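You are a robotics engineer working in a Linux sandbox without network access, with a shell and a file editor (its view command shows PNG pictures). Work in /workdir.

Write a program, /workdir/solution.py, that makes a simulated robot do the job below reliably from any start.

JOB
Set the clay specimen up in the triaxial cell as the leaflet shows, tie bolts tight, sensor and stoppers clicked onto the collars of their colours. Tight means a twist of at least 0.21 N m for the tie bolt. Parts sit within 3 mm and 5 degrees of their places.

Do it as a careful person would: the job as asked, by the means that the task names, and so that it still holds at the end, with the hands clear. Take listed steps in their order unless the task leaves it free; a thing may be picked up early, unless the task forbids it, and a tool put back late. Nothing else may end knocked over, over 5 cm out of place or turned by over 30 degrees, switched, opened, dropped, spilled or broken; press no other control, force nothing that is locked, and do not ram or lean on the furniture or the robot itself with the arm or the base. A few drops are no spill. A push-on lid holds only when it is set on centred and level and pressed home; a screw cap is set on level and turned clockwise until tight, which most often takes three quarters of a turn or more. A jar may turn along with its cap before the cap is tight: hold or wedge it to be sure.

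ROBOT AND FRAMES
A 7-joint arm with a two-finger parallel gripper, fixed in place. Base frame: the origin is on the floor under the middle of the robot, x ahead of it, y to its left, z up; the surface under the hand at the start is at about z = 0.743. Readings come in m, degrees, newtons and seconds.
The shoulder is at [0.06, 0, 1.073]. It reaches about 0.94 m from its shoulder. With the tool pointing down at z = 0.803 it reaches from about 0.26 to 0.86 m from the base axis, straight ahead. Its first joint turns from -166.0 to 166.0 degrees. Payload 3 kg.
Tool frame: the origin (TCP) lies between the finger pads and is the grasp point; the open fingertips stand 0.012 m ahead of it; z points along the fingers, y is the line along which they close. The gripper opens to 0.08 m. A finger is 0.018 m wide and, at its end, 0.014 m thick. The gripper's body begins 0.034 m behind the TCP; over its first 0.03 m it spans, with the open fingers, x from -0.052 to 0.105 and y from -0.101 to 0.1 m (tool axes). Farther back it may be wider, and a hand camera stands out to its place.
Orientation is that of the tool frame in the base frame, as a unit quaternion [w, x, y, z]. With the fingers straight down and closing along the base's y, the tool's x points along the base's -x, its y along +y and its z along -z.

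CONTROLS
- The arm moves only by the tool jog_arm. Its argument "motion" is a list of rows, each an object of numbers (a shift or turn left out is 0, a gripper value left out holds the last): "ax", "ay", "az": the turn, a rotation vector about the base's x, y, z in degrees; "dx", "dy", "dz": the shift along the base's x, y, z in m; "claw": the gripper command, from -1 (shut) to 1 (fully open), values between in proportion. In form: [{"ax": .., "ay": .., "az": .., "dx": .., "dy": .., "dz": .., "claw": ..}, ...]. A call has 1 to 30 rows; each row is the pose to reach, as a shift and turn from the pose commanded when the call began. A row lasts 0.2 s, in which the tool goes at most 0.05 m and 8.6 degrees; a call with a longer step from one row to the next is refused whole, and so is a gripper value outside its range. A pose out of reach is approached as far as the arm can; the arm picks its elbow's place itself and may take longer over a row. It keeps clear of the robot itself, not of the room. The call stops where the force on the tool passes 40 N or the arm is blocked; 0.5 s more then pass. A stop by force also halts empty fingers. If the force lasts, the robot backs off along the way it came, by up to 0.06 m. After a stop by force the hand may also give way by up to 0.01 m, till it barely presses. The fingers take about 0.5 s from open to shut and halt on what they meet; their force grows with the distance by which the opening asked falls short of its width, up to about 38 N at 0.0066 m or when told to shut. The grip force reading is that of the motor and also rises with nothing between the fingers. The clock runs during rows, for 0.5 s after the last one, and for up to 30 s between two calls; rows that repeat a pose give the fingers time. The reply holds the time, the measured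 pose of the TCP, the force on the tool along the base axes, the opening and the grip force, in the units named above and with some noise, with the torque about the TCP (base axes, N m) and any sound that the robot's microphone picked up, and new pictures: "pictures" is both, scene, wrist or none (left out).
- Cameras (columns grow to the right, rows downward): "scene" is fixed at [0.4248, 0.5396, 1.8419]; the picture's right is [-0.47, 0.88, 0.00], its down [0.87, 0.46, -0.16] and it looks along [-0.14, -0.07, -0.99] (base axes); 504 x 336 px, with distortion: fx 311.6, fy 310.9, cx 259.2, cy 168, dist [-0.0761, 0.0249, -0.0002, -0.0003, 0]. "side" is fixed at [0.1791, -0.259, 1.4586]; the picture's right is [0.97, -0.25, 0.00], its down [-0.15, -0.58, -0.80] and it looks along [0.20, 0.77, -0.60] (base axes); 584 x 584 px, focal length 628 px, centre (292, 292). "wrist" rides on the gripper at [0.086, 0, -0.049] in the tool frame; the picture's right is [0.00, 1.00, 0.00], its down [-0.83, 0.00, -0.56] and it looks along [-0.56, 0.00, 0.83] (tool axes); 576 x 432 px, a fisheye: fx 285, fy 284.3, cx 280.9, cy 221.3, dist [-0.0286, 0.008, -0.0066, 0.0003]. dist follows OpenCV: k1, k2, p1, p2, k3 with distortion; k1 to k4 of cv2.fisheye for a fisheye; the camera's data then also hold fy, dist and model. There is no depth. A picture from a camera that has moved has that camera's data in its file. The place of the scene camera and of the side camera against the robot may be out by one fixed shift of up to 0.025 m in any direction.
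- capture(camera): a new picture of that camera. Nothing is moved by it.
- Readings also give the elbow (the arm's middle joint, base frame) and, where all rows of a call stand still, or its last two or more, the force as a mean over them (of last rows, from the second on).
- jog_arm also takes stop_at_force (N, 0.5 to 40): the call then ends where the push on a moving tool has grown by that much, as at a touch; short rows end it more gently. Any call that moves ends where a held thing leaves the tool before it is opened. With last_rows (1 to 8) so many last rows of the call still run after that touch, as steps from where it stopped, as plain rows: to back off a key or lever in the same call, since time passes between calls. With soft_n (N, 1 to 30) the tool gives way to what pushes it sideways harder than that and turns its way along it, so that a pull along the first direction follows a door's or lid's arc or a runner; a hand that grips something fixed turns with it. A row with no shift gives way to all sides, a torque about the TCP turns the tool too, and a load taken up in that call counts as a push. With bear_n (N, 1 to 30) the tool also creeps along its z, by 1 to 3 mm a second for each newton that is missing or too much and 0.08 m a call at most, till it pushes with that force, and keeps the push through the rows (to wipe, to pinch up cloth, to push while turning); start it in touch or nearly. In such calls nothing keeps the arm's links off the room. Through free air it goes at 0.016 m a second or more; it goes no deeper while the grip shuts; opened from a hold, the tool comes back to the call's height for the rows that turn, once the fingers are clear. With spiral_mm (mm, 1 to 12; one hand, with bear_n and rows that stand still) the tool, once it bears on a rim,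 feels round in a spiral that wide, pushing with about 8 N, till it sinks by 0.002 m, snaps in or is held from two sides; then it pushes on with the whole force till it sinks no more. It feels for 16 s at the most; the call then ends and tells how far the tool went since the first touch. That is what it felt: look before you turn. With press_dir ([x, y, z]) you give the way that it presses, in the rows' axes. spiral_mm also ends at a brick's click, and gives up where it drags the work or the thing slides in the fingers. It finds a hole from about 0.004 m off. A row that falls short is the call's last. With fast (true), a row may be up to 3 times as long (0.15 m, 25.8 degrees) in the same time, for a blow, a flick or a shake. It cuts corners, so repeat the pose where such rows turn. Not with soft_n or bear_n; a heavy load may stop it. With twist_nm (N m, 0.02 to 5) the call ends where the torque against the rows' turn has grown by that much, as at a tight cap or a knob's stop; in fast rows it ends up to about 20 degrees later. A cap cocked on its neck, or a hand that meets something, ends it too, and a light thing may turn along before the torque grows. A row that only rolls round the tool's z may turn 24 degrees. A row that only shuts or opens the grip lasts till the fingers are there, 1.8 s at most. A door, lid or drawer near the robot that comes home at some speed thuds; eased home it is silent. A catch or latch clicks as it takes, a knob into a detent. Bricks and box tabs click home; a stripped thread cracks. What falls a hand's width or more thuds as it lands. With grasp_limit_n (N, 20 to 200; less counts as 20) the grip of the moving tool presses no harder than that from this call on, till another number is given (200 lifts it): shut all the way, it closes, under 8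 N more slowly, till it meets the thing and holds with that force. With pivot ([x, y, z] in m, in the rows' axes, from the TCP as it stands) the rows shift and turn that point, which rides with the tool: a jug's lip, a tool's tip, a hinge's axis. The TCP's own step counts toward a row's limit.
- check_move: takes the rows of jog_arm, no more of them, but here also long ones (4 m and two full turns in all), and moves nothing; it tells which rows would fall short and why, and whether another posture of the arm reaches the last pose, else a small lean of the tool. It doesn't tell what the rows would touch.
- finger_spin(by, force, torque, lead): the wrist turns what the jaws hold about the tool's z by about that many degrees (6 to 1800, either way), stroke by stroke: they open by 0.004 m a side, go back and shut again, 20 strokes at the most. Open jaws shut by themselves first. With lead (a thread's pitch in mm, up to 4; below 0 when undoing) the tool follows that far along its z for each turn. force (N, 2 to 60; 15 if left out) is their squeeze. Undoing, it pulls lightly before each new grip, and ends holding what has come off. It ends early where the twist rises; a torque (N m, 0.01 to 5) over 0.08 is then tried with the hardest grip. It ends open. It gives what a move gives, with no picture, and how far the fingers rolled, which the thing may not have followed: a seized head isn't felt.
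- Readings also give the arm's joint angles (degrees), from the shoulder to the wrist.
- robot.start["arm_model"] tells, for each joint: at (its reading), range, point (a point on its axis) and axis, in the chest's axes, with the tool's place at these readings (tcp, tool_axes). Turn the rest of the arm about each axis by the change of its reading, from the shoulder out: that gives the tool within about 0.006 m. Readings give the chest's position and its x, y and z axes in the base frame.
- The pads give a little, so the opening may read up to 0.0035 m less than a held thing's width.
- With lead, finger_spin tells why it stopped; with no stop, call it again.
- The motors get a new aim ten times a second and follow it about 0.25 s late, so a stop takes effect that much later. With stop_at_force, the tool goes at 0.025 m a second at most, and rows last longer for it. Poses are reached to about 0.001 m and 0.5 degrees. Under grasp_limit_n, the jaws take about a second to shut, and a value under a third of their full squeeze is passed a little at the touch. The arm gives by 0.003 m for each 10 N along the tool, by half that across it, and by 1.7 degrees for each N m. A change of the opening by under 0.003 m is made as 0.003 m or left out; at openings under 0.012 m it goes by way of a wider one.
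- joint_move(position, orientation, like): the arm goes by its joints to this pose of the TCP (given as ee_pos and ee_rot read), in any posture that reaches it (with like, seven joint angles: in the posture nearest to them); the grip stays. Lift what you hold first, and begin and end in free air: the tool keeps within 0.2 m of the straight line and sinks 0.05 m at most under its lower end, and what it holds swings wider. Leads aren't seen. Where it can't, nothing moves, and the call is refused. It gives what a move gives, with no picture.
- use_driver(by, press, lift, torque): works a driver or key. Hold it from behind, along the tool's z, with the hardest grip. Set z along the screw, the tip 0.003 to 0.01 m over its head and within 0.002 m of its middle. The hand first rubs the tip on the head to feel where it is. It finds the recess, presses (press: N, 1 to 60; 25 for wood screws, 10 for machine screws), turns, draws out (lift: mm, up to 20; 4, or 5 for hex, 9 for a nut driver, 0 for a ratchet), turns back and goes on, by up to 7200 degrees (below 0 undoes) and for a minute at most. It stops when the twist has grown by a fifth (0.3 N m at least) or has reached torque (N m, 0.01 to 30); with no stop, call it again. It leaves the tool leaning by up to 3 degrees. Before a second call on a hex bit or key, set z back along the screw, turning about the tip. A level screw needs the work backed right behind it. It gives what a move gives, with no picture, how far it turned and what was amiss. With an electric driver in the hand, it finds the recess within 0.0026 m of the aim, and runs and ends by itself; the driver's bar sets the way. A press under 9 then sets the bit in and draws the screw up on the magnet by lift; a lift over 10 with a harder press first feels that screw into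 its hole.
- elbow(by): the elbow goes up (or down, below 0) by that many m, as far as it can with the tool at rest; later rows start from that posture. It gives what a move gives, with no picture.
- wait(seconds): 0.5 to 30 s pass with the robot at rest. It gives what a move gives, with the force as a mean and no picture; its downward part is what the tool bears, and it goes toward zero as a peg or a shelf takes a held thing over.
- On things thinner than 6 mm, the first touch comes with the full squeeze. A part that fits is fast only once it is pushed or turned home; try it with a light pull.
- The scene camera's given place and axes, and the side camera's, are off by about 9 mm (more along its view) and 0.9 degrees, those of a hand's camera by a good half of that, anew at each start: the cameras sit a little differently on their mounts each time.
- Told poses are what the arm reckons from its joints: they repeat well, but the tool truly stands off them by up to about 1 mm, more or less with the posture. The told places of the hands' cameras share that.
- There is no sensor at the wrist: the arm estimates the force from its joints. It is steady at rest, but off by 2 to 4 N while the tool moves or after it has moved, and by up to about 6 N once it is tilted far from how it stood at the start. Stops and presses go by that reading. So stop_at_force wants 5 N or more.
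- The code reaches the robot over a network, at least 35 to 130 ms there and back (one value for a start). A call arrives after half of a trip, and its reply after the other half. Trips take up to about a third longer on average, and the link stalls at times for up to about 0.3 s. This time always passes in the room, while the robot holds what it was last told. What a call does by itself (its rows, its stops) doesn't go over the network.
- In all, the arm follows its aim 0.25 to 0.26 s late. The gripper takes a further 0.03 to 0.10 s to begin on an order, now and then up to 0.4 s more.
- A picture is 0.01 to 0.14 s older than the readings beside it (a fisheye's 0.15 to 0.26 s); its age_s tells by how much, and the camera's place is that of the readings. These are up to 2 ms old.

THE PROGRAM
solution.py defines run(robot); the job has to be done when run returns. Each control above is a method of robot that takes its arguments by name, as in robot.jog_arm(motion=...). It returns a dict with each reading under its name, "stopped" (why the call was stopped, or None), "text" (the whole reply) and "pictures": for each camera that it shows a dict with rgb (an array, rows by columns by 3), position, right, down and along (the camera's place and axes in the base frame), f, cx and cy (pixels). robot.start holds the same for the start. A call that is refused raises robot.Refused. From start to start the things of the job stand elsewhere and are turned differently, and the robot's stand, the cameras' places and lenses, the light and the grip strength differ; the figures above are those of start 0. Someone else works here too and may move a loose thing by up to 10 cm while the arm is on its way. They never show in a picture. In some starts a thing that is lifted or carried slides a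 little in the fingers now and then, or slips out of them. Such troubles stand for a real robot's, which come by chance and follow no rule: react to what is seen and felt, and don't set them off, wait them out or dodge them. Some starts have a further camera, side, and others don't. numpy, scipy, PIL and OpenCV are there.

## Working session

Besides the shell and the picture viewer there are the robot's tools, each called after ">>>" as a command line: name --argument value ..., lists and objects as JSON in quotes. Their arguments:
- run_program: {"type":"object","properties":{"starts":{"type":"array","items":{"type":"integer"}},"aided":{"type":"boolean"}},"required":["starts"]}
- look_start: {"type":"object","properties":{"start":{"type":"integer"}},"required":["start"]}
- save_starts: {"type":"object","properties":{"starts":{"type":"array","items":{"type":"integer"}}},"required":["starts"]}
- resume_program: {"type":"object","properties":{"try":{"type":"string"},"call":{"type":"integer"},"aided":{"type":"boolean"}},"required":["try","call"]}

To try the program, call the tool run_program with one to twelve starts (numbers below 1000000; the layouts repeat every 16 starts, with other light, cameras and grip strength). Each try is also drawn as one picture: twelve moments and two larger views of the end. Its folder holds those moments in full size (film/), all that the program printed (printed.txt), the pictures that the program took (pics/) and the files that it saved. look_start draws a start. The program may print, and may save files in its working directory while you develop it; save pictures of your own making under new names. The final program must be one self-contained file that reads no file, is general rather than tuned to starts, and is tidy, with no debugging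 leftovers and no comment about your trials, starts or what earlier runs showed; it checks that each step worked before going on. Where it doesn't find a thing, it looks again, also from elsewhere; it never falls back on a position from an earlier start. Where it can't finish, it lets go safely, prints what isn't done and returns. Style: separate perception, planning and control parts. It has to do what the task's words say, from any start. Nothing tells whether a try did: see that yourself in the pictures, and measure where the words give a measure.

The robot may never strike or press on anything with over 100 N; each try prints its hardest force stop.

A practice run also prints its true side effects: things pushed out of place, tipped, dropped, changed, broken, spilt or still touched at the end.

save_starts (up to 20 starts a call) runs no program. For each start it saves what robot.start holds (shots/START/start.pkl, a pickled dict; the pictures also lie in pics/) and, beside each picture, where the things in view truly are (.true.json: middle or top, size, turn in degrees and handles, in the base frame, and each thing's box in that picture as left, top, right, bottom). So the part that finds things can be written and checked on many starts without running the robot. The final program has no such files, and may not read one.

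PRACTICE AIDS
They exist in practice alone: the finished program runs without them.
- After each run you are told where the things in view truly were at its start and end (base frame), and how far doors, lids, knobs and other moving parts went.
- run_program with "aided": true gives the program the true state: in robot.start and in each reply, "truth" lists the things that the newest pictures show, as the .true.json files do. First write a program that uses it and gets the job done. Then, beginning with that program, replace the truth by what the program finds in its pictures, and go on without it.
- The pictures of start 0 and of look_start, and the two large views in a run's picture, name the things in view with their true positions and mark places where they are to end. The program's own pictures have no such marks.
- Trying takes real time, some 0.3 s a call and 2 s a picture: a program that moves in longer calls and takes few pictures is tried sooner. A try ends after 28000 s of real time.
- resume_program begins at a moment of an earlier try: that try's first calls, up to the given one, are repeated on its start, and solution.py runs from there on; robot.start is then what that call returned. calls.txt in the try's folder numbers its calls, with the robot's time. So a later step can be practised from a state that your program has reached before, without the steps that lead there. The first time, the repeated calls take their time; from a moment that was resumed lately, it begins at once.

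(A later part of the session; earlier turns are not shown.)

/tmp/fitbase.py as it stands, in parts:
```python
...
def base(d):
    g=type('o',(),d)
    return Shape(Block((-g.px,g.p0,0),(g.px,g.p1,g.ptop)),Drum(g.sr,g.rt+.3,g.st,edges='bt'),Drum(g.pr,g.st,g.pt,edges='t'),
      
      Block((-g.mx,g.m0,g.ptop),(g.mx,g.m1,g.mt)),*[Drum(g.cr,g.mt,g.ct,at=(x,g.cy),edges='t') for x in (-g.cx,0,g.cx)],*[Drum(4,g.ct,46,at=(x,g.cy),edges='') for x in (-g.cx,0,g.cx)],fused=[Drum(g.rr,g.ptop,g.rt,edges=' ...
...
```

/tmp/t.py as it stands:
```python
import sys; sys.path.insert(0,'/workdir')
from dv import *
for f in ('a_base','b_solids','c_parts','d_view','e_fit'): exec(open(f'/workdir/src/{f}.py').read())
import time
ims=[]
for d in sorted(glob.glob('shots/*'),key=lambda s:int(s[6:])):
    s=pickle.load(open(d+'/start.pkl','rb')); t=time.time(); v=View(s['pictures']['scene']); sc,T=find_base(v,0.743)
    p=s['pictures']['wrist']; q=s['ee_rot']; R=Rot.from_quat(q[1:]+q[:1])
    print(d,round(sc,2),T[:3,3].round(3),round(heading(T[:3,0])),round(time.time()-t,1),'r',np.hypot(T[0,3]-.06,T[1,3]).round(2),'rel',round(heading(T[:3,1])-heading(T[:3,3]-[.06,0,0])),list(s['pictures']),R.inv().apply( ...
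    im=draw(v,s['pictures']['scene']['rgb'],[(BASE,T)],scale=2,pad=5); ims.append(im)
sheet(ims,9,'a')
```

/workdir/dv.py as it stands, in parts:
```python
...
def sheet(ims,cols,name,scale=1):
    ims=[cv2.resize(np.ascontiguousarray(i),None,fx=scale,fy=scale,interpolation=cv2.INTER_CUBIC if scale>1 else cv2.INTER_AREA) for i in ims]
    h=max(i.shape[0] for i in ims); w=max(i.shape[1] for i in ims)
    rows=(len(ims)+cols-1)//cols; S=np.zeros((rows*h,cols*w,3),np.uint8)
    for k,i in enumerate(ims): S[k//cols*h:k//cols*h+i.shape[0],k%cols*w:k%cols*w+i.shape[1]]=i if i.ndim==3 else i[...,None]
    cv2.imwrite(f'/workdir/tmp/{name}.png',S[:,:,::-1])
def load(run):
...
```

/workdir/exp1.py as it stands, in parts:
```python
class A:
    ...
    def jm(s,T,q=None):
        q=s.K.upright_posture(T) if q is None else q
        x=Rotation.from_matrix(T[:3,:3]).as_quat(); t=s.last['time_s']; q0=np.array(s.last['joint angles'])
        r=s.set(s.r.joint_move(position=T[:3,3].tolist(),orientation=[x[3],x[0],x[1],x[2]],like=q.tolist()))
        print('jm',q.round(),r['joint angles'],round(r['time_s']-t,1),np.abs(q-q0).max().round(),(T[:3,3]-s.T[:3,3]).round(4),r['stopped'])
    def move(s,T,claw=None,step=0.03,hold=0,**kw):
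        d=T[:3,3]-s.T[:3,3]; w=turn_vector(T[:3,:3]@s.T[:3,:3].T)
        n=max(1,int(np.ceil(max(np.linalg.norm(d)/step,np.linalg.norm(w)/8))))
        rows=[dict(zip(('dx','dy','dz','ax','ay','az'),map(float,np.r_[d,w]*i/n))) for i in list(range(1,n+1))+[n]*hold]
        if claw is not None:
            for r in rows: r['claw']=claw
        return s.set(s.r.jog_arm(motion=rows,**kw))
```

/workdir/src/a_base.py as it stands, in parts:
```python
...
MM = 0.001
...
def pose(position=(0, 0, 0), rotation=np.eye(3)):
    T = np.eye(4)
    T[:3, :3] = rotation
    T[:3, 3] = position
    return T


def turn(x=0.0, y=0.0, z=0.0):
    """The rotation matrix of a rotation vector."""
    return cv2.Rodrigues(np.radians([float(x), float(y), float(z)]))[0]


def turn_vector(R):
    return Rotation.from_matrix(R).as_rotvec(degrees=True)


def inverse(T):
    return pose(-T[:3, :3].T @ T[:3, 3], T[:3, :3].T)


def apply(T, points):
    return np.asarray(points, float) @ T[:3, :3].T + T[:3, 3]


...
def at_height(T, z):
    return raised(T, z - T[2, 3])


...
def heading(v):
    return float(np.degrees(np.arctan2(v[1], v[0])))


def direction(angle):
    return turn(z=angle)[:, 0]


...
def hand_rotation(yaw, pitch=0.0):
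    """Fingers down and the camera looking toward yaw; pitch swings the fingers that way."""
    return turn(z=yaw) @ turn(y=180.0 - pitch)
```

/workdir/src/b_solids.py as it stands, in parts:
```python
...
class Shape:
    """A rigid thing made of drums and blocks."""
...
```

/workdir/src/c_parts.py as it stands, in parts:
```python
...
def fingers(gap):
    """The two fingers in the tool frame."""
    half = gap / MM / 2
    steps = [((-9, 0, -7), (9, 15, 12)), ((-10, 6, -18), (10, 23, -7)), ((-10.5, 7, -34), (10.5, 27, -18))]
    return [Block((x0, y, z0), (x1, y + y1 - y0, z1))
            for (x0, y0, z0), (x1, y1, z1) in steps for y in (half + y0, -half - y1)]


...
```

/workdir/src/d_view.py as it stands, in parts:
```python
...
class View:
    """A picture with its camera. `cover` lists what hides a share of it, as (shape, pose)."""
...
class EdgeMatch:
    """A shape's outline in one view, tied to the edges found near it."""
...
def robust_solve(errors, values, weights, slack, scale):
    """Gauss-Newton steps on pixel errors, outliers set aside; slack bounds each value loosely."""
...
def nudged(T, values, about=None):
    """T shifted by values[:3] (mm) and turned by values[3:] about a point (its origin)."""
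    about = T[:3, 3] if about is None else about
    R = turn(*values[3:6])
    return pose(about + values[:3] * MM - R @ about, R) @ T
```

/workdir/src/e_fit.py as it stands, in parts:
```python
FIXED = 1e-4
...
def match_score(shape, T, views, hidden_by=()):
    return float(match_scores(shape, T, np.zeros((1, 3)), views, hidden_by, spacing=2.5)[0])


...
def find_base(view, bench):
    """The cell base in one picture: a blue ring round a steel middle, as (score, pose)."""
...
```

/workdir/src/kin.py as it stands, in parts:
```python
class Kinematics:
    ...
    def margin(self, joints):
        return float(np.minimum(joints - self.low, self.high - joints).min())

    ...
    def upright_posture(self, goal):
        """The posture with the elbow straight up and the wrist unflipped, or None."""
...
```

```bash
cd /workdir; python3 /tmp/t.py
```

```text
shots/0 0.74 [0.37  0.576 0.741] -50 1.0 r 0.65 rel -21 ['scene', 'wrist', 'side'] [ 0.085 -0.001 -0.048] 285.0 [ 0.56 -0.   -0.83]
shots/1 0.74 [0.738 0.013 0.743] -97 0.9 r 0.68 rel -8 ['scene', 'wrist', 'side'] [ 0.085 -0.001 -0.049] 285.0 [ 0.56  0.   -0.83]
shots/2 0.53 [0.595 0.492 0.747] -57 0.9 r 0.73 rel -9 ['scene', 'wrist', 'side'] [ 0.085 -0.001 -0.048] 285.0 [ 0.56  0.   -0.83]
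shots/3 0.67 [0.359 0.569 0.743] -47 0.9 r 0.64 rel -19 ['scene', 'wrist', 'side'] [ 0.085 -0.001 -0.048] 285.0 [ 0.56 -0.   -0.83]
shots/4 0.71 [0.4   0.659 0.741] -45 0.9 r 0.74 rel -17 ['scene', 'wrist', 'side'] [ 0.085 -0.001 -0.049] 285.0 [ 0.56  0.   -0.83]
shots/5 0.5 [0.242 0.648 0.748] -32 0.9 r 0.67 rel -17 ['scene', 'wrist', 'side'] [ 0.085 -0.001 -0.048] 285.0 [ 0.56  0.   -0.83]
shots/6 0.74 [ 0.65  -0.234  0.757] -122 0.9 r 0.63 rel -10 ['scene', 'wrist', 'side'] [ 0.085 -0.001 -0.049] 285.0 [ 0.57 -0.   -0.82]
shots/7 0.75 [0.433 0.513 0.744] -57 0.9 r 0.63 rel -21 ['scene', 'wrist', 'side'] [ 0.085 -0.001 -0.049] 285.0 [ 0.56  0.   -0.83]
shots/8 0.58 [0.387 0.617 0.746] -51 0.9 r 0.7 rel -23 ['scene', 'wrist', 'side'] [ 0.085 -0.001 -0.048] 285.0 [ 0.56  0.   -0.83]
shots/9 0.76 [0.413 0.596 0.752] -44 0.9 r 0.69 rel -14 ['scene', 'wrist', 'side'] [ 0.085 -0.001 -0.048] 285.0 [ 0.56  0.   -0.83]
shots/10 0.53 [ 0.729 -0.068  0.747] -120 0.9 r 0.67 rel -24 ['scene', 'wrist', 'side'] [ 0.079 -0.001 -0.04 ] 285.0 [ 0.56 -0.   -0.83]
shots/11 0.66 [0.455 0.536 0.752] -59 0.9 r 0.67 rel -23 ['scene', 'wrist', 'side'] [ 0.085 -0.001 -0.049] 285.0 [ 0.56  0.   -0.83]
shots/12 0.77 [0.198 0.558 0.76 ] -33 0.9 r 0.57 rel -19 ['scene', 'wrist', 'side'] [ 0.085 -0.001 -0.048] 285.0 [ 0.56  0.   -0.83]
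shots/13 0.78 [0.607 0.311 0.75 ] -86 0.9 r 0.63 rel -26 ['scene', 'wrist', 'side'] [ 0.085 -0.001 -0.048] 285.0 [ 0.56  0.   -0.83]
shots/14 0.7 [0.39  0.591 0.74 ] -50 0.9 r 0.68 rel -20 ['scene', 'wrist', 'side'] [ 0.085 -0.001 -0.048] 285.0 [ 0.56  0.   -0.83]
shots/15 0.77 [0.388 0.557 0.742] -55 0.9 r 0.65 rel -24 ['scene', 'wrist', 'side'] [ 0.085 -0.001 -0.049] 285.0 [ 0.56 -0.   -0.83]
shots/16 0.64 [0.352 0.561 0.741] -50 0.9 r 0.63 rel -22 ['scene', 'wrist', 'side'] [ 0.085 -0.001 -0.049] 285.0 [ 0.56  0.   -0.83]
shots/17 0.63 [0.743 0.022 0.741] -97 0.9 r 0.68 rel -9 ['scene', 'wrist', 'side'] [ 0.085 -0.001 -0.049] 285.0 [ 0.56 -0.   -0.83]
shots/18 0.65 [0.566 0.497 0.741] -56 0.9 r 0.71 rel -11 ['scene', 'wrist', 'side'] [ 0.085 -0.001 -0.048] 285.0 [ 0.56 -0.   -0.83]
shots/19 0.71 [0.395 0.596 0.746] -47 0.9 r 0.68 rel -17 ['scene', 'wrist', 'side'] [ 0.085 -0.001 -0.049] 285.0 [ 0.56  0.   -0.83]
shots/20 0.72 [0.408 0.693 0.75 ] -44 0.9 r 0.78 rel -18 ['scene', 'wrist', 'side'] [ 0.085 -0.001 -0.048] 285.0 [ 0.56 -0.   -0.83]
shots/21 0.62 [0.247 0.645 0.747] -32 0.9 r 0.67 rel -16 ['scene', 'wrist', 'side'] [ 0.085 -0.001 -0.049] 285.0 [ 0.56  0.   -0.83]
shots/22 0.67 [ 0.632 -0.265  0.745] -122 0.9 r 0.63 rel -8 ['scene', 'wrist', 'side'] [ 0.085 -0.001 -0.049] 285.0 [ 0.56  0.   -0.83]
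shots/23 0.25 [0.449 0.494 0.748] -58 0.9 r 0.63 rel -20 ['scene', 'wrist', 'side'] [ 0.085 -0.001 -0.049] 285.0 [ 0.56 -0.   -0.83]
shots/24 0.43 [0.352 0.589 0.738] -50 0.9 r 0.66 rel -24 ['scene', 'wrist', 'side'] [ 0.085 -0.001 -0.048] 285.0 [ 0.56  0.   -0.83]
shots/25 0.63 [0.405 0.613 0.757] -45 0.9 r 0.7 rel -16 ['scene', 'wrist', 'side'] [ 0.085 -0.001 -0.048] 285.0 [ 0.56  0.   -0.83]
shots/26 0.6 [ 0.712 -0.091  0.749] -121 0.9 r 0.66 rel -23 ['scene', 'wrist', 'side'] [ 0.085 -0.001 -0.048] 285.0 [ 0.56  0.   -0.83]
shots/27 0.69 [0.455 0.52  0.744] -60 0.9 r 0.65 rel -22 ['scene', 'wrist', 'side'] [ 0.085 -0.001 -0.048] 285.0 [ 0.56  0.   -0.83]
shots/28 0.69 [0.219 0.548 0.756] -33 1.0 r 0.57 rel -17 ['scene', 'wrist', 'side'] [ 0.087 -0.001 -0.047] 285.0 [ 0.56 -0.   -0.83]
shots/29 0.57 [0.606 0.323 0.748] -87 0.9 r 0.63 rel -27 ['scene', 'wrist', 'side'] [ 0.085 -0.001 -0.049] 285.0 [ 0.56 -0.   -0.83]
shots/30 0.73 [0.368 0.6   0.751] -51 0.9 r 0.67 rel -24 ['scene', 'wrist', 'side'] [ 0.085 -0.001 -0.048] 285.0 [ 0.56 -0.   -0.83]
shots/31 0.66 [0.441 0.535 0.744] -55 0.9 r 0.66 rel -19 ['scene', 'wrist', 'side'] [ 0.085 -0.001 -0.048] 285.0 [ 0.56  0.   -0.83]
shots/42 0.61 [ 0.703 -0.091  0.752] -121 0.9 r 0.65 rel -23 ['scene', 'wrist', 'side'] [ 0.085 -0.001 -0.049] 285.0 [ 0.56 -0.   -0.83]
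shots/58 0.7 [ 0.713 -0.055  0.749] -122 0.9 r 0.66 rel -27 ['scene', 'wrist', 'side'] [ 0.085 -0.001 -0.048] 285.0 [ 0.56 -0.   -0.83]
shots/1005 0.46 [0.631 0.333 0.746] -86 0.9 r 0.66 rel -27 ['scene', 'wrist', 'side'] [ 0.085 -0.001 -0.049] 285.0 [ 0.56  0.   -0.83]
shots/500012 0.78 [0.189 0.561 0.765] -33 0.9 r 0.58 rel -20 ['scene', 'wrist', 'side'] [ 0.085 -0.001 -0.049] 285.0 [ 0.56  0.   -0.83]
```

View /workdir/tmp/a.png

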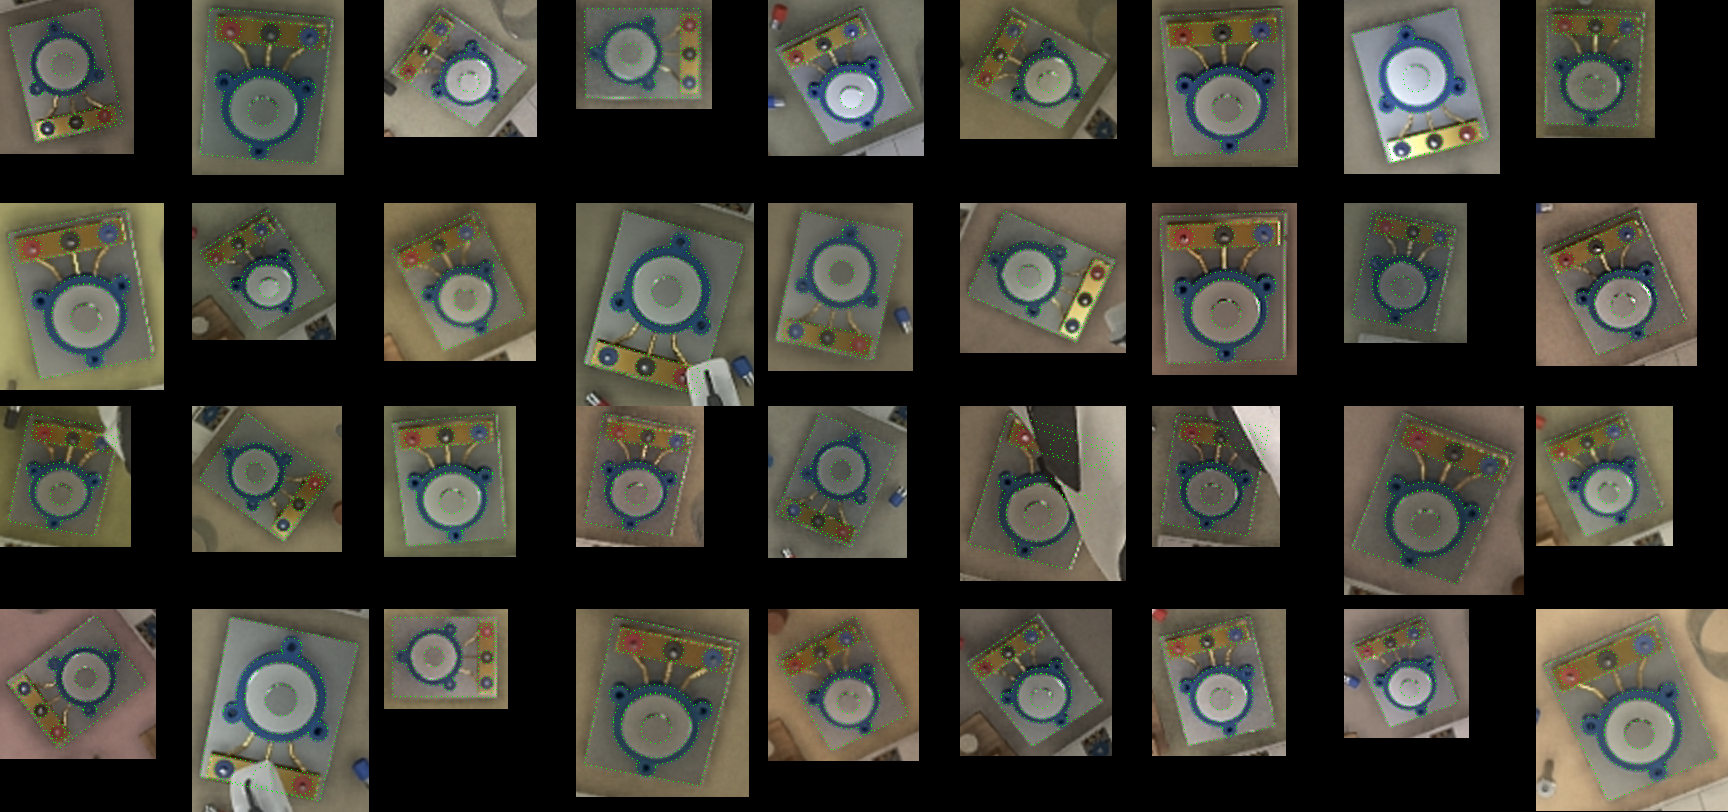

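```bash
cd /workdir; cat > exp2.py <<'E'
def run(robot):
    a=A(robot)
    sc,B=find_base(View(robot.start['pictures']['scene']),0.743); B=at_height(B,0.743); Y=heading(B[:3,1])
    def look(P,yaw,pitch,h=0.32):
        P=apply(B,P); best=None
        for dy,dp,back in itertools.product((0,15,-15,30,-30,45,-45),(0,10,20),(0,0.05,0.1,0.15,-0.05)):
            R=hand_rotation(Y+yaw+dy,pitch+dp); ax=R@[-0.56,0,0.83]; off=R@[0.085,0,-0.049]
            T=pose(P+ax*(h+off[2])/ax[2]-off-direction(Y+yaw+dy)*back,R)
            c=abs(dy)/30+dp/10+abs(back)/0.05
            if best and best[0]<=c: continue
            q=a.K.upright_posture(T)
            if q is None or a.K.margin(q)<8 or not 30<q[3]<155: continue
            best=c,T,q
        if best is None: print('skip'); return
        a.jm(best[1],best[2]); a.move(a.T,hold=1,pictures='wrist')
    for x in (0.4,0.2,0,-0.2,-0.4): look([x,-0.03,0],0,-15)
    look([-0.2,-0.05,0],70,-5)
    look([0,-0.05,0],100,-10)
    look([0.15,-0.05,0],-70,-5)
E
sed -i "s/^        print('jm'/        0 and print('jm'/" exp1.py
cat src/a_base.py src/b_solids.py src/c_parts.py src/d_view.py src/e_fit.py src/kin.py exp1.py exp2.py rec.py > solution.py
```

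```text
(no output)
```

>>> run_program --starts '[1,2,4,5,6,9,10,12,14,15]' --aided true

```text
start 1: the program ran to its end; ended at 31 s after 16 calls; force stops 0; side effects: none; picture: runs/007_start1/film.png
truly, at the start (base frame, m): porous disc middle [0.746, -0.217, 0.757], turned -11.0 degrees; clay specimen middle [0.599, 0.224, 0.77], turned 172.0 degrees; porous disc middle [0.732, -0.29, 0.757], turned -11.0 degrees; top platen middle [0.844, 0.339, 0.74], turned -160.0 degrees; cell wall middle [0.784, 0.209, 0.797], turned 156.0 degrees; cell head middle [0.64, 0.355, 0.753], turned 91.0 degrees; loading piston middle [0.513, -0.183, 0.777], turned 55.0 degrees; steel ball middle [0.718, -0.359, 0.764], turned -11.0 degrees; tie bolt middle [0.805, -0.254, 0.83], turned -11.0 degrees; tie bolt middle [0.794, -0.313, 0.83], turned -11.0 degrees; tie bolt middle [0.782, -0.372, 0.83], turned -11.0 degrees; blue stopper middle [0.54, -0.006, 0.743], turned 63.0 degrees; pressure sensor middle [0.496, -0.266, 0.743], turned 0.0 degrees; red stopper middle [0.661, -0.172, 0.743], turned 151.0 degrees
truly, at the end (base frame, m): porous disc middle [0.746, -0.217, 0.757], turned -11.0 degrees; clay specimen middle [0.599, 0.224, 0.77], turned 172.0 degrees; porous disc middle [0.732, -0.29, 0.757], turned -11.0 degrees; top platen middle [0.844, 0.339, 0.74], turned -160.0 degrees; cell wall middle [0.784, 0.209, 0.797], turned 156.0 degrees; cell head middle [0.64, 0.355, 0.753], turned 91.0 degrees; loading piston middle [0.513, -0.183, 0.777], turned 55.0 degrees; steel ball middle [0.718, -0.359, 0.764], turned -11.0 degrees; tie bolt middle [0.805, -0.254, 0.83], turned -11.0 degrees; tie bolt middle [0.794, -0.313, 0.83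], turned -11.0 degrees; tie bolt middle [0.782, -0.372, 0.83], turned -11.0 degrees; blue stopper middle [0.54, -0.006, 0.743], turned 63.0 degrees; pressure sensor middle [0.496, -0.266, 0.743], turned 0.0 degrees; red stopper middle [0.661, -0.172, 0.743], turned 151.0 degrees; cell base middle [0.713, 0.025, 0.755], turned -97.0 degrees; leaflet middle [0.962, 0.074, 0.865], turned -97.0 degrees
real 19 cpu 1

start 2: the program ran to its end; ended at 27 s after 16 calls; force stops 0; side effects: none; picture: runs/007_start2/film.png
truly, at the start (base frame, m): porous disc middle [0.672, 0.273, 0.756], turned 8.0 degrees; clay specimen middle [0.393, 0.783, 0.769], turned -135.0 degrees; porous disc middle [0.682, 0.199, 0.756], turned 8.0 degrees; top platen middle [0.375, 0.533, 0.739], turned -112.0 degrees; cell wall middle [0.46, 0.64, 0.796], turned -129.0 degrees; cell head middle [0.254, 0.734, 0.752], turned 23.0 degrees; loading piston middle [0.723, 0.062, 0.786], turned 116.0 degrees; steel ball middle [0.691, 0.129, 0.764], turned 8.0 degrees; tie bolt middle [0.74, 0.257, 0.829], turned 8.0 degrees; tie bolt middle [0.748, 0.197, 0.829], turned 8.0 degrees; tie bolt middle [0.756, 0.138, 0.829], turned 8.0 degrees; blue stopper middle [0.477, 0.31, 0.742], turned -85.0 degrees; pressure sensor middle [0.536, 0.346, 0.742], turned -151.0 degrees; red stopper middle [0.534, 0.188, 0.742], turned 43.0 degrees
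truly, at the end (base frame, m): porous disc middle [0.672, 0.273, 0.756], turned 8.0 degrees; clay specimen middle [0.393, 0.783, 0.769], turned -135.0 degrees; porous disc middle [0.682, 0.199, 0.756], turned 8.0 degrees; top platen middle [0.375, 0.533, 0.739], turned -112.0 degrees; cell wall middle [0.46, 0.64, 0.796], turned -129.0 degrees; cell head middle [0.254, 0.734, 0.752], turned 23.0 degrees; loading piston middle [0.723, 0.062, 0.786], turned 116.0 degrees; steel ball middle [0.691, 0.129, 0.764], turned 8.0 degrees; tie bolt middle [0.74, 0.257, 0.829], turned 8.0 degrees; tie bolt middle [0.748, 0.197, 0.829], turned 8.0 degrees; tie bolt middle [0.756, 0.138, 0.829], turned 8.0 degrees; blue stopper middle [0.477, 0.31, 0.742], turned -85.0 degrees; pressure sensor middle [0.536, 0.346, 0.742], turned -151.0 degrees; red stopper middle [0.534, 0.188, 0.742], turned 43.0 degrees; cell base middle [0.56, 0.49, 0.754], turned -57.0 degrees; leaflet middle [0.722, 0.677, 0.864], turned -58.0 degrees
real 18 cpu 1

start 4: the program ran to its end; ended at 32 s after 16 calls; force stops 0; side effects: none; picture: runs/007_start4/film.png
truly, at the start (base frame, m): porous disc middle [0.591, 0.495, 0.765], turned 46.0 degrees; clay specimen middle [0.194, 0.739, 0.777], turned 139.0 degrees; porous disc middle [0.645, 0.443, 0.765], turned 46.0 degrees; top platen middle [0.379, 0.42, 0.747], turned 32.0 degrees; cell wall middle [0.311, 0.785, 0.804], turned 59.0 degrees; cell head middle [0.028, 0.827, 0.76], turned 133.0 degrees; loading piston middle [0.473, 0.471, 0.784], turned -1.0 degrees; steel ball middle [0.696, 0.394, 0.772], turned 46.0 degrees; tie bolt middle [0.655, 0.525, 0.838], turned 46.0 degrees; tie bolt middle [0.698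, 0.483, 0.838], turned 46.0 degrees; tie bolt middle [0.741, 0.441, 0.838], turned 46.0 degrees; blue stopper middle [0.476, 0.539, 0.75], turned 113.0 degrees; pressure sensor middle [0.462, 0.33, 0.75], turned 118.0 degrees; red stopper middle [0.326, 0.503, 0.75], turned 0.0 degrees
truly, at the end (base frame, m): porous disc middle [0.591, 0.495, 0.765], turned 46.0 degrees; clay specimen middle [0.194, 0.739, 0.777], turned 139.0 degrees; porous disc middle [0.645, 0.443, 0.765], turned 46.0 degrees; top platen middle [0.379, 0.42, 0.747], turned 32.0 degrees; cell wall middle [0.311, 0.785, 0.804], turned 59.0 degrees; cell head middle [0.028, 0.827, 0.76], turned 133.0 degrees; loading piston middle [0.473, 0.471, 0.784], turned -1.0 degrees; steel ball middle [0.696, 0.394, 0.772], turned 46.0 degrees; tie bolt middle [0.655, 0.525, 0.838], turned 46.0 degrees; tie bolt middle [0.698, 0.483, 0.838], turned 46.0 degrees; tie bolt middle [0.741, 0.441, 0.838], turned 46.0 degrees; blue stopper middle [0.476, 0.539, 0.75], turned 113.0 degrees; pressure sensor middle [0.462, 0.33, 0.75], turned 118.0 degrees; red stopper middle [0.326, 0.503, 0.75], turned 0.0 degrees; cell base middle [0.397, 0.642, 0.762], turned -45.0 degrees; leaflet middle [0.518, 0.853, 0.872], turned -46.0 degrees
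real 19 cpu 1

start 5: the program ran to its end; ended at 30 s after 16 calls; force stops 0; side effects: none; picture: runs/007_start5/film.png
truly, at the start (base frame, m): porous disc middle [0.45, 0.587, 0.763], turned 60.0 degrees; clay specimen middle [-0.117, 0.62, 0.775], turned -64.0 degrees; porous disc middle [0.515, 0.55, 0.763], turned 60.0 degrees; top platen middle [0.007, 0.563, 0.745], turned 133.0 degrees; cell wall middle [0.117, 0.748, 0.802], turned 145.0 degrees; cell head middle [-0.046, 0.772, 0.758], turned -50.0 degrees; loading piston middle [0.253, 0.366, 0.782], turned 62.0 degrees; steel ball middle [0.576, 0.515, 0.77], turned 60.0 degrees; tie bolt middle [0.504, 0.631, 0.836], turned 60.0 degrees; tie bolt middle [0.556, 0.601, 0.836], turned 60.0 degrees; tie bolt middle [0.608, 0.572, 0.836], turned 60.0 degrees; blue stopper middle [0.47, 0.344, 0.748], turned 55.0 degrees; pressure sensor middle [0.182, 0.475, 0.748], turned -158.0 degrees; red stopper middle [0.405, 0.484, 0.748], turned -100.0 degrees; cell base middle [0.222, 0.626, 0.76], turned -32.0 degrees; parts holder middle [0.538, 0.569, 0.76], turned -30.0 degrees
truly, at the end (base frame, m): porous disc middle [0.45, 0.587, 0.763], turned 60.0 degrees; clay specimen middle [-0.117, 0.62, 0.775], turned -64.0 degrees; porous disc middle [0.515, 0.55, 0.763], turned 60.0 degrees; top platen middle [0.007, 0.563, 0.745], turned 133.0 degrees; cell wall middle [0.117, 0.748, 0.802], turned 145.0 degrees; cell head middle [-0.046, 0.772, 0.758], turned -50.0 degrees; loading piston middle [0.253, 0.366, 0.782], turned 62.0 degrees; steel ball middle [0.576, 0.515, 0.77], turned 60.0 degrees; tie bolt middle [0.504, 0.631, 0.836], turned 60.0 degrees; tie bolt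 middle [0.556, 0.601, 0.836], turned 60.0 degrees; tie bolt middle [0.608, 0.572, 0.836], turned 60.0 degrees; blue stopper middle [0.47, 0.344, 0.748], turned 55.0 degrees; pressure sensor middle [0.182, 0.475, 0.748], turned -158.0 degrees; red stopper middle [0.405, 0.484, 0.748], turned -100.0 degrees; cell base middle [0.222, 0.626, 0.76], turned -32.0 degrees; leaflet middle [0.267, 0.87, 0.87], turned -31.0 degrees
real 19 cpu 1

start 6: the program ran to its end; ended at 30 s after 16 calls; force stops 0; side effects: none; picture: runs/007_start6/film.png
truly, at the start (base frame, m): porous disc middle [0.506, -0.443, 0.774], turned -33.0 degrees; clay specimen middle [0.412, -0.317, 0.787], turned 30.0 degrees; porous disc middle [0.465, -0.506, 0.774], turned -33.0 degrees; top platen middle [0.743, 0.106, 0.757], turned -164.0 degrees; cell wall middle [0.925, 0.02, 0.814], turned 49.0 degrees; cell head middle [0.72, -0.064, 0.77], turned -92.0 degrees; loading piston middle [0.38, -0.382, 0.793], turned -47.0 degrees; steel ball middle [0.426, -0.565, 0.781], turned -33.0 degrees; tie bolt middle [0.546, -0.5, 0.847], turned -33.0 degrees; tie bolt middle [0.513, -0.55, 0.847], turned -33.0 degrees; tie bolt middle [0.481, -0.6, 0.847], turned -33.0 degrees; blue stopper middle [0.576, -0.351, 0.76], turned -49.0 degrees; pressure sensor middle [0.438, -0.196, 0.76], turned 24.0 degrees; red stopper middle [0.49, -0.132, 0.76], turned 19.0 degrees
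truly, at the end (base frame, m): porous disc middle [0.506, -0.443, 0.774], turned -33.0 degrees; clay specimen middle [0.412, -0.317, 0.787], turned 30.0 degrees; porous disc middle [0.465, -0.506, 0.774], turned -33.0 degrees; top platen middle [0.743, 0.106, 0.757], turned -164.0 degrees; cell wall middle [0.925, 0.02, 0.814], turned 49.0 degrees; cell head middle [0.72, -0.064, 0.77], turned -92.0 degrees; loading piston middle [0.38, -0.382, 0.793], turned -47.0 degrees; steel ball middle [0.426, -0.565, 0.781], turned -33.0 degrees; tie bolt middle [0.546, -0.5, 0.847], turned -33.0 degrees; tie bolt middle [0.513, -0.55, 0.847], turned -33.0 degrees; tie bolt middle [0.481, -0.6, 0.847], turned -33.0 degrees; blue stopper middle [0.576, -0.351, 0.76], turned -49.0 degrees; pressure sensor middle [0.438, -0.196, 0.76], turned 24.0 degrees; red stopper middle [0.49, -0.132, 0.76], turned 19.0 degrees; cell base middle [0.621, -0.238, 0.772], turned -122.0 degrees; leaflet middle [0.846, -0.318, 0.881], turned -122.0 degrees
real 19 cpu 1

start 9: the program ran to its end; ended at 30 s after 16 calls; force stops 0; side effects: none; picture: runs/007_start9/film.png
truly, at the start (base frame, m): porous disc middle [0.625, 0.519, 0.775], turned 20.0 degrees; clay specimen middle [0.322, 0.778, 0.788], turned -51.0 degrees; porous disc middle [0.651, 0.449, 0.775], turned 20.0 degrees; top platen middle [0.106, 0.636, 0.758], turned 151.0 degrees; cell wall middle [0.246, 0.691, 0.815], turned 43.0 degrees; cell head middle [0.152, 0.834, 0.771], turned -13.0 degrees; loading piston middle [0.545, 0.592, 0.794], turned 21.0 degrees; steel ball middle [0.676, 0.383, 0.782], turned 20.0 degrees; tie bolt middle [0.695, 0.518, 0.848], turned 20.0 degrees;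 tie bolt middle [0.716, 0.462, 0.848], turned 20.0 degrees; tie bolt middle [0.737, 0.406, 0.848], turned 20.0 degrees; blue stopper middle [0.443, 0.34, 0.761], turned -146.0 degrees; pressure sensor middle [0.614, 0.277, 0.761], turned -97.0 degrees; red stopper middle [0.214, 0.513, 0.761], turned 66.0 degrees
truly, at the end (base frame, m): porous disc middle [0.625, 0.519, 0.775], turned 20.0 degrees; clay specimen middle [0.322, 0.778, 0.788], turned -51.0 degrees; porous disc middle [0.651, 0.449, 0.775], turned 20.0 degrees; top platen middle [0.106, 0.636, 0.758], turned 151.0 degrees; cell wall middle [0.246, 0.691, 0.815], turned 43.0 degrees; cell head middle [0.152, 0.834, 0.771], turned -13.0 degrees; loading piston middle [0.545, 0.592, 0.794], turned 21.0 degrees; steel ball middle [0.676, 0.383, 0.782], turned 20.0 degrees; tie bolt middle [0.695, 0.518, 0.848], turned 20.0 degrees; tie bolt middle [0.716, 0.462, 0.848], turned 20.0 degrees; tie bolt middle [0.737, 0.406, 0.848], turned 20.0 degrees; blue stopper middle [0.443, 0.34, 0.761], turned -146.0 degrees; pressure sensor middle [0.614, 0.277, 0.761], turned -97.0 degrees; red stopper middle [0.214, 0.513, 0.761], turned 66.0 degrees; cell base middle [0.386, 0.602, 0.773], turned -45.0 degrees; leaflet middle [0.497, 0.836, 0.882], turned -44.0 degrees
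real 19 cpu 1

start 10: the program ran to its end; ended at 26 s after 16 calls; force stops 0; side effects: none; picture: runs/007_start10/film.png
truly, at the start (base frame, m): porous disc middle [0.628, -0.214, 0.775], turned -29.0 degrees; clay specimen middle [0.586, 0.099, 0.788], turned 26.0 degrees; porous disc middle [0.592, -0.28, 0.775], turned -29.0 degrees; top platen middle [0.668, 0.233, 0.758], turned 82.0 degrees; cell wall middle [0.808, 0.135, 0.815], turned 78.0 degrees; cell head middle [0.873, 0.279, 0.771], turned -126.0 degrees; loading piston middle [0.502, -0.283, 0.794], turned 90.0 degrees; steel ball middle [0.558, -0.341, 0.782], turned -29.0 degrees; tie bolt middle [0.673, -0.268, 0.848], turned -29.0 degrees; tie bolt middle [0.643, -0.32, 0.848], turned -29.0 degrees; tie bolt middle [0.615, -0.373, 0.848], turned -29.0 degrees; blue stopper middle [0.526, -0.204, 0.761], turned 174.0 degrees; pressure sensor middle [0.452, -0.111, 0.761], turned -78.0 degrees; red stopper middle [0.528, -0.048, 0.761], turned -169.0 degrees; cell base middle [0.693, -0.059, 0.773], turned -120.0 degrees
truly, at the end (base frame, m): porous disc middle [0.628, -0.214, 0.775], turned -29.0 degrees; clay specimen middle [0.586, 0.099, 0.788], turned 26.0 degrees; porous disc middle [0.592, -0.28, 0.775], turned -29.0 degrees; top platen middle [0.668, 0.233, 0.758], turned 82.0 degrees; cell wall middle [0.808, 0.135, 0.815], turned 78.0 degrees; cell head middle [0.873, 0.279, 0.771], turned -126.0 degrees; loading piston middle [0.502, -0.283, 0.794], turned 90.0 degrees; steel ball middle [0.558, -0.341, 0.782], turned -29.0 degrees; tie bolt middle [0.673, -0.268, 0.848], turned -29.0 degrees; tie bolt middle [0.643, -0.32, 0.848], turned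 -29.0 degrees; tie bolt middle [0.615, -0.373, 0.848], turned -29.0 degrees; blue stopper middle [0.526, -0.204, 0.761], turned 174.0 degrees; pressure sensor middle [0.452, -0.111, 0.761], turned -78.0 degrees; red stopper middle [0.528, -0.048, 0.761], turned -169.0 degrees; cell base middle [0.693, -0.059, 0.773], turned -120.0 degrees; parts holder middle [0.611, -0.302, 0.772], turned -119.0 degrees
real 16 cpu 1

start 12: the program ran to its end; ended at 30 s after 16 calls; force stops 0; side effects: none; picture: runs/007_start12/film.png
truly, at the start (base frame, m): porous disc middle [0.367, 0.346, 0.771], turned 78.0 degrees; clay specimen middle [-0.1, 0.535, 0.784], turned -118.0 degrees; porous disc middle [0.44, 0.331, 0.771], turned 78.0 degrees; top platen middle [0.037, 0.712, 0.754], turned -117.0 degrees; cell wall middle [0.016, 0.57, 0.811], turned 64.0 degrees; cell head middle [-0.153, 0.701, 0.767], turned 85.0 degrees; loading piston middle [0.304, 0.493, 0.79], turned -42.0 degrees; steel ball middle [0.509, 0.316, 0.778], turned 78.0 degrees; tie bolt middle [0.405, 0.404, 0.844], turned 78.0 degrees; tie bolt middle [0.464, 0.392, 0.844], turned 78.0 degrees; tie bolt middle [0.522, 0.38, 0.844], turned 78.0 degrees; blue stopper middle [0.26, 0.428, 0.757], turned -75.0 degrees; pressure sensor middle [0.43, 0.572, 0.757], turned 171.0 degrees; red stopper middle [0.061, 0.438, 0.757], turned 116.0 degrees; cell base middle [0.181, 0.542, 0.769], turned -32.0 degrees; parts holder middle [0.456, 0.356, 0.768], turned -12.0 degrees
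truly, at the end (base frame, m): porous disc middle [0.367, 0.346, 0.771], turned 78.0 degrees; clay specimen middle [-0.1, 0.535, 0.784], turned -118.0 degrees; porous disc middle [0.44, 0.331, 0.771], turned 78.0 degrees; top platen middle [0.037, 0.712, 0.754], turned -117.0 degrees; cell wall middle [0.016, 0.57, 0.811], turned 64.0 degrees; cell head middle [-0.153, 0.701, 0.767], turned 85.0 degrees; loading piston middle [0.304, 0.493, 0.79], turned -42.0 degrees; steel ball middle [0.509, 0.316, 0.778], turned 78.0 degrees; tie bolt middle [0.405, 0.404, 0.844], turned 78.0 degrees; tie bolt middle [0.464, 0.392, 0.844], turned 78.0 degrees; tie bolt middle [0.522, 0.38, 0.844], turned 78.0 degrees; blue stopper middle [0.26, 0.428, 0.757], turned -75.0 degrees; pressure sensor middle [0.43, 0.572, 0.757], turned 171.0 degrees; red stopper middle [0.061, 0.438, 0.757], turned 116.0 degrees; cell base middle [0.181, 0.542, 0.769], turned -32.0 degrees; leaflet middle [0.243, 0.779, 0.879], turned -33.0 degrees
real 18 cpu 1

start 14: the program ran to its end; ended at 28 s after 16 calls; force stops 0; side effects: none; picture: runs/007_start14/film.png
truly, at the start (base frame, m): porous disc middle [0.564, 0.463, 0.765], turned 55.0 degrees; clay specimen middle [0.337, 0.396, 0.777], turned -66.0 degrees; porous disc middle [0.626, 0.42, 0.765], turned 55.0 degrees; top platen middle [0.167, 0.563, 0.747], turned -4.0 degrees; cell wall middle [0.207, 0.847, 0.804], turned 55.0 degrees; cell head middle [0.076, 0.738, 0.76], turned 127.0 degrees; loading piston middle [0.284, 0.775, 0.784], turned 138.0 degrees; steel ball middle [0.683, 0.38, 0.772], turned 55.0 degrees; tie bolt middle [0.622, 0.502, 0.837], turned 55.0 degrees; tie bolt middle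 [0.671, 0.468, 0.837], turned 55.0 degrees; tie bolt middle [0.72, 0.434, 0.837], turned 55.0 degrees; blue stopper middle [0.358, 0.317, 0.75], turned 103.0 degrees; pressure sensor middle [0.534, 0.331, 0.75], turned 15.0 degrees; red stopper middle [0.448, 0.259, 0.75], turned 55.0 degrees; cell base middle [0.362, 0.586, 0.762], turned -50.0 degrees
truly, at the end (base frame, m): porous disc middle [0.564, 0.463, 0.765], turned 55.0 degrees; clay specimen middle [0.337, 0.396, 0.777], turned -66.0 degrees; porous disc middle [0.626, 0.42, 0.765], turned 55.0 degrees; top platen middle [0.167, 0.563, 0.747], turned -4.0 degrees; cell wall middle [0.207, 0.847, 0.804], turned 55.0 degrees; cell head middle [0.076, 0.738, 0.76], turned 127.0 degrees; loading piston middle [0.284, 0.775, 0.784], turned 138.0 degrees; steel ball middle [0.683, 0.38, 0.772], turned 55.0 degrees; tie bolt middle [0.622, 0.502, 0.837], turned 55.0 degrees; tie bolt middle [0.671, 0.468, 0.837], turned 55.0 degrees; tie bolt middle [0.72, 0.434, 0.837], turned 55.0 degrees; blue stopper middle [0.358, 0.317, 0.75], turned 103.0 degrees; pressure sensor middle [0.534, 0.331, 0.75], turned 15.0 degrees; red stopper middle [0.448, 0.259, 0.75], turned 55.0 degrees; cell base middle [0.362, 0.586, 0.762], turned -50.0 degrees; leaflet middle [0.494, 0.814, 0.872], turned -50.0 degrees
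real 17 cpu 1

start 15: the program ran to its end; ended at 27 s after 16 calls; force stops 0; side effects: none; picture: runs/007_start15/film.png
truly, at the start (base frame, m): porous disc middle [0.534, 0.404, 0.755], turned 34.0 degrees; clay specimen middle [0.286, 0.407, 0.768], turned 177.0 degrees; porous disc middle [0.576, 0.342, 0.755], turned 34.0 degrees; top platen middle [0.225, 0.669, 0.738], turned -170.0 degrees; cell wall middle [0.301, 0.815, 0.795], turned -146.0 degrees; cell head middle [0.118, 0.768, 0.751], turned -57.0 degrees; loading piston middle [0.778, 0.286, 0.775], turned 81.0 degrees; steel ball middle [0.615, 0.284, 0.763], turned 34.0 degrees; tie bolt middle [0.602, 0.419, 0.828], turned 34.0 degrees; tie bolt middle [0.636, 0.369, 0.828], turned 34.0 degrees; tie bolt middle [0.669, 0.32, 0.828], turned 34.0 degrees; blue stopper middle [0.443, 0.303, 0.741], turned 14.0 degrees; pressure sensor middle [0.339, 0.355, 0.741], turned 81.0 degrees; red stopper middle [0.439, 0.211, 0.741], turned 159.0 degrees; parts holder middle [0.605, 0.349, 0.753], turned -56.0 degrees
truly, at the end (base frame, m): porous disc middle [0.534, 0.404, 0.755], turned 34.0 degrees; clay specimen middle [0.286, 0.407, 0.768], turned 177.0 degrees; porous disc middle [0.576, 0.342, 0.755], turned 34.0 degrees; top platen middle [0.225, 0.669, 0.738], turned -170.0 degrees; cell wall middle [0.301, 0.815, 0.795], turned -146.0 degrees; cell head middle [0.118, 0.768, 0.751], turned -57.0 degrees; loading piston middle [0.778, 0.286, 0.775], turned 81.0 degrees; steel ball middle [0.615, 0.284, 0.763], turned 34.0 degrees; tie bolt middle [0.602, 0.419, 0.828], turned 34.0 degrees; tie bolt middle [0.636, 0.369, 0.828], turned 34.0 degrees;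 tie bolt middle [0.669, 0.32, 0.828], turned 34.0 degrees; blue stopper middle [0.443, 0.303, 0.741], turned 14.0 degrees; pressure sensor middle [0.339, 0.355, 0.741], turned 81.0 degrees; red stopper middle [0.439, 0.211, 0.741], turned 159.0 degrees; cell base middle [0.403, 0.535, 0.753], turned -55.0 degrees; leaflet middle [0.528, 0.778, 0.863], turned -55.0 degrees
real 18 cpu 1
```

```bash
cd /workdir; cat >> src/e_fit.py <<'E'
def calibrate(views, base, correction, reaches):
    """How the hand's camera truly sits, and the base's pose, from views of the base."""
    values = np.r_[np.zeros(6), correction[:3, 3] / MM, turn_vector(correction[:3, :3])]
    slack = (30, 30, 30, FIXED, FIXED, 10, 8, 8, 8, 1, 1, 1)

    def adopt(trial):
        mount = pose(trial[6:9] * MM, turn(*trial[9:]))
        for view in views:
            view.pose = view.told @ mount
        return mount, nudged(base, trial)

    for reach in reaches:
        T = adopt(values)[1]
        matches = [EdgeMatch(view, BASE, T, reach) for view in views]

        def errors(trial):
            moved = adopt(trial)[1]
            return np.concatenate([match.errors(moved) for match in matches])

        values = robust_solve(errors, values, np.concatenate([match.weights for match in matches]), slack, reach)
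    return adopt(values)


E
cat >> dv.py <<'E'
def truths(L):
    d={}
    for n,k,r in L:
        if isinstance(r,dict):
            t=r.get('truth') or []
            for x in (t['things'] if isinstance(t,dict) else t):
                if not any(np.linalg.norm(np.array(y['centre'])-x['centre'])<0.01 for y in d.setdefault(x['name'],[])): d[x['name']].append(x)
    return d
def runs(*ns): return [d for n in ns for d in sorted(glob.glob(f'/workdir/runs/{n:03d}_*'),key=lambda s:int(s.split('start')[1]))]
E
cat > /tmp/t.py <<'E'
import sys; sys.path.insert(0,'/workdir')
from dv import *
for f in ('a_base','b_solids','c_parts','d_view','e_fit'): exec(open(f'/workdir/src/{f}.py').read())
import time
def prep(d):
    L=load(d); tr=truths(L); V=[];P=[]; ms=[]
    for n,k,r in L:
        if 'wrist' in r.get('pictures',{}):
            v=View(r['pictures']['wrist']); q=r['ee_rot']; T=pose(r['ee_pos'],Rotation.from_quat(q[1:]+q[:1]).as_matrix()); v.tool=T
            v.cover=[(Shape(*fingers(r['finger_gap']),*PALM),T)]; V.append(v); P.append(r['pictures']['wrist']['rgb']); ms.append((inverse(T)@v.told)[:3,3])
    V=V[1:];P=P[1:]
    sc,B=find_base(V[2],0.743); t=time.time()
    C,B=calibrate(V,B,np.eye(4),(10,8,6,5,4,3,2,2,1.5,1,1))
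    return L,tr,V,P,B,C,ms
if __name__=='__main__':
  ims=[]
  for d in runs(7):
    L,tr,V,P,B,C,ms=prep(d); b=tr['cell base'][0]
    print(d[-7:],'err',((apply(B,[0,-.021,.023])-b['centre'])*1000).round(1),'C',(C[:3,3]*1000).round(1),turn_vector(C[:3,:3]).round(2),[round(match_score(BASE,B,[v]),2) for v in V],np.round(ms[0],4),np.round(ms[3],4))
    l=tr['leaflet'][0]; print('    leaflet',apply(inverse(B),l['centre']).round(3),l['yaw']-b['yaw'],l['size'],l['tilt'],l['foot_top_z'],b['foot_top_z'])
    ims.append(P[3][::-1,::-1])
  sheet(ims,4,'a',0.85)
E
python3 /tmp/t.py; cp /tmp/t.py /tmp/prep.py
```

```text
_start1 err [0.6 0.7 1.8] C [ 1.3 -3.6  1.4] [-0.53  0.45  0.36] [0.53, 0.66, 0.78, 0.72, 0.56, 0.8, 0.69, 0.8] [ 0.0854 -0.001  -0.0487] [ 0.0852 -0.0007 -0.0483]
    leaflet [-0.08   0.219  0.131] 0.0 [0.42, 0.193, 0.265] 0 [0.732, 0.997] [0.732, 0.778]
_start2 err [1.7 0.5 1.4] C [8.6 3.9 5.5] [-0.22  0.36  0.24] [0.59, 0.74, 0.78, 0.81, 0.51, 0.8, 0.79, 0.79] [ 0.085  -0.0008 -0.0485] [ 0.0851 -0.0009 -0.0487]
    leaflet [-0.069  0.215  0.132] -1.0 [0.42, 0.193, 0.265] 0 [0.731, 0.997] [0.731, 0.777]
_start4 err [-0.3  0.   2.3] C [ 4.8  1.5 -2.6] [-0.37  0.36  0.12] [0.58, 0.71, 0.82, 0.71, 0.5, 0.83, 0.75, 0.83] [ 0.0852 -0.0009 -0.0487] [ 0.0854 -0.0009 -0.0486]
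    leaflet [-0.062  0.214  0.131] -1.0 [0.42, 0.193, 0.265] 0 [0.739, 1.005] [0.739, 0.785]
_start5 err [0.1 1.6 2.3] C [ 2.2  2.4 -3.4] [0.08 0.36 0.21] [0.58, 0.74, 0.79, 0.79, 0.65, 0.8, 0.75, 0.8] [ 0.0852 -0.001  -0.0481] [ 0.0852 -0.0012 -0.0485]
    leaflet [-0.091  0.208  0.131] 1.0 [0.42, 0.193, 0.265] 0 [0.737, 1.003] [0.737, 0.783]
_start6 err [ 2.7 -0.1  3.5] C [ 0.2  2.  -8.5] [-0.01  0.45 -0.38] [0.61, 0.72, 0.78, 0.77, 0.55, 0.8, 0.76, 0.8] [ 0.0854 -0.0009 -0.0485] [ 0.0851 -0.0009 -0.0489]
    leaflet [-0.052  0.209  0.129] 0.0 [0.42, 0.193, 0.265] 0 [0.749, 1.014] [0.749, 0.795]
_start9 err [ 1.3  0.3 -0.3] C [-0.8 -4.2  8.4] [-0.4   0.38  0.05] [0.53, 0.69, 0.81, 0.77, 0.39, 0.79, 0.78, 0.79] [ 0.085  -0.0007 -0.0482] [ 0.085  -0.0007 -0.0484]
    leaflet [-0.09   0.221  0.132] 1.0 [0.42, 0.193, 0.265] 0 [0.75, 1.015] [0.75, 0.796]
start10 err [ 0.1 -0.6  0.9] C [  2.3   3.6 -24.5] [-0.24  0.06 -0.67] [0.57, 0.74, 0.8, 0.74, 0.52, 0.83, 0.75, 0.8] [ 0.0794 -0.0008 -0.0399] [ 0.0792 -0.0007 -0.04  ]
    leaflet [-0.153  0.209  0.132] 2.0 [0.42, 0.193, 0.265] 0 [0.75, 1.015] [0.75, 0.796]
start12 err [ 0.1  0.2 -0.6] C [2.3 0.2 9. ] [0.78 0.13 0.42] [0.6, 0.75, 0.8, 0.8, 0.51, 0.82, 0.78, 0.81] [ 0.0852 -0.0009 -0.0483] [ 0.0851 -0.001  -0.0483]
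    leaflet [-0.075  0.212  0.134] -1.0 [0.42, 0.193, 0.265] 0 [0.746, 1.011] [0.746, 0.792]
start14 err [0.3 0.4 1.5] C [ -1.1   1.6 -12.7] [-0.05 -0.1   0.31] [0.58, 0.76, 0.8, 0.79, 0.58, 0.81, 0.77, 0.81] [ 0.0852 -0.0008 -0.0485] [ 0.0852 -0.001  -0.0487]
    leaflet [-0.09   0.226  0.131] 0.0 [0.42, 0.193, 0.265] 0 [0.739, 1.005] [0.739, 0.785]
start15 err [ 0.8  1.6 -0.8] C [ 1.9 -5.8 -4.8] [-0.14 -0.12  0.19] [0.73, 0.76, 0.82, 0.8, 0.56, 0.83, 0.82, 0.84] [ 0.0849 -0.0008 -0.0486] [ 0.0851 -0.0009 -0.0486]
    leaflet [-0.125  0.22   0.134] 0.0 [0.42, 0.193, 0.265] 0 [0.73, 0.996] [0.73, 0.776]
```

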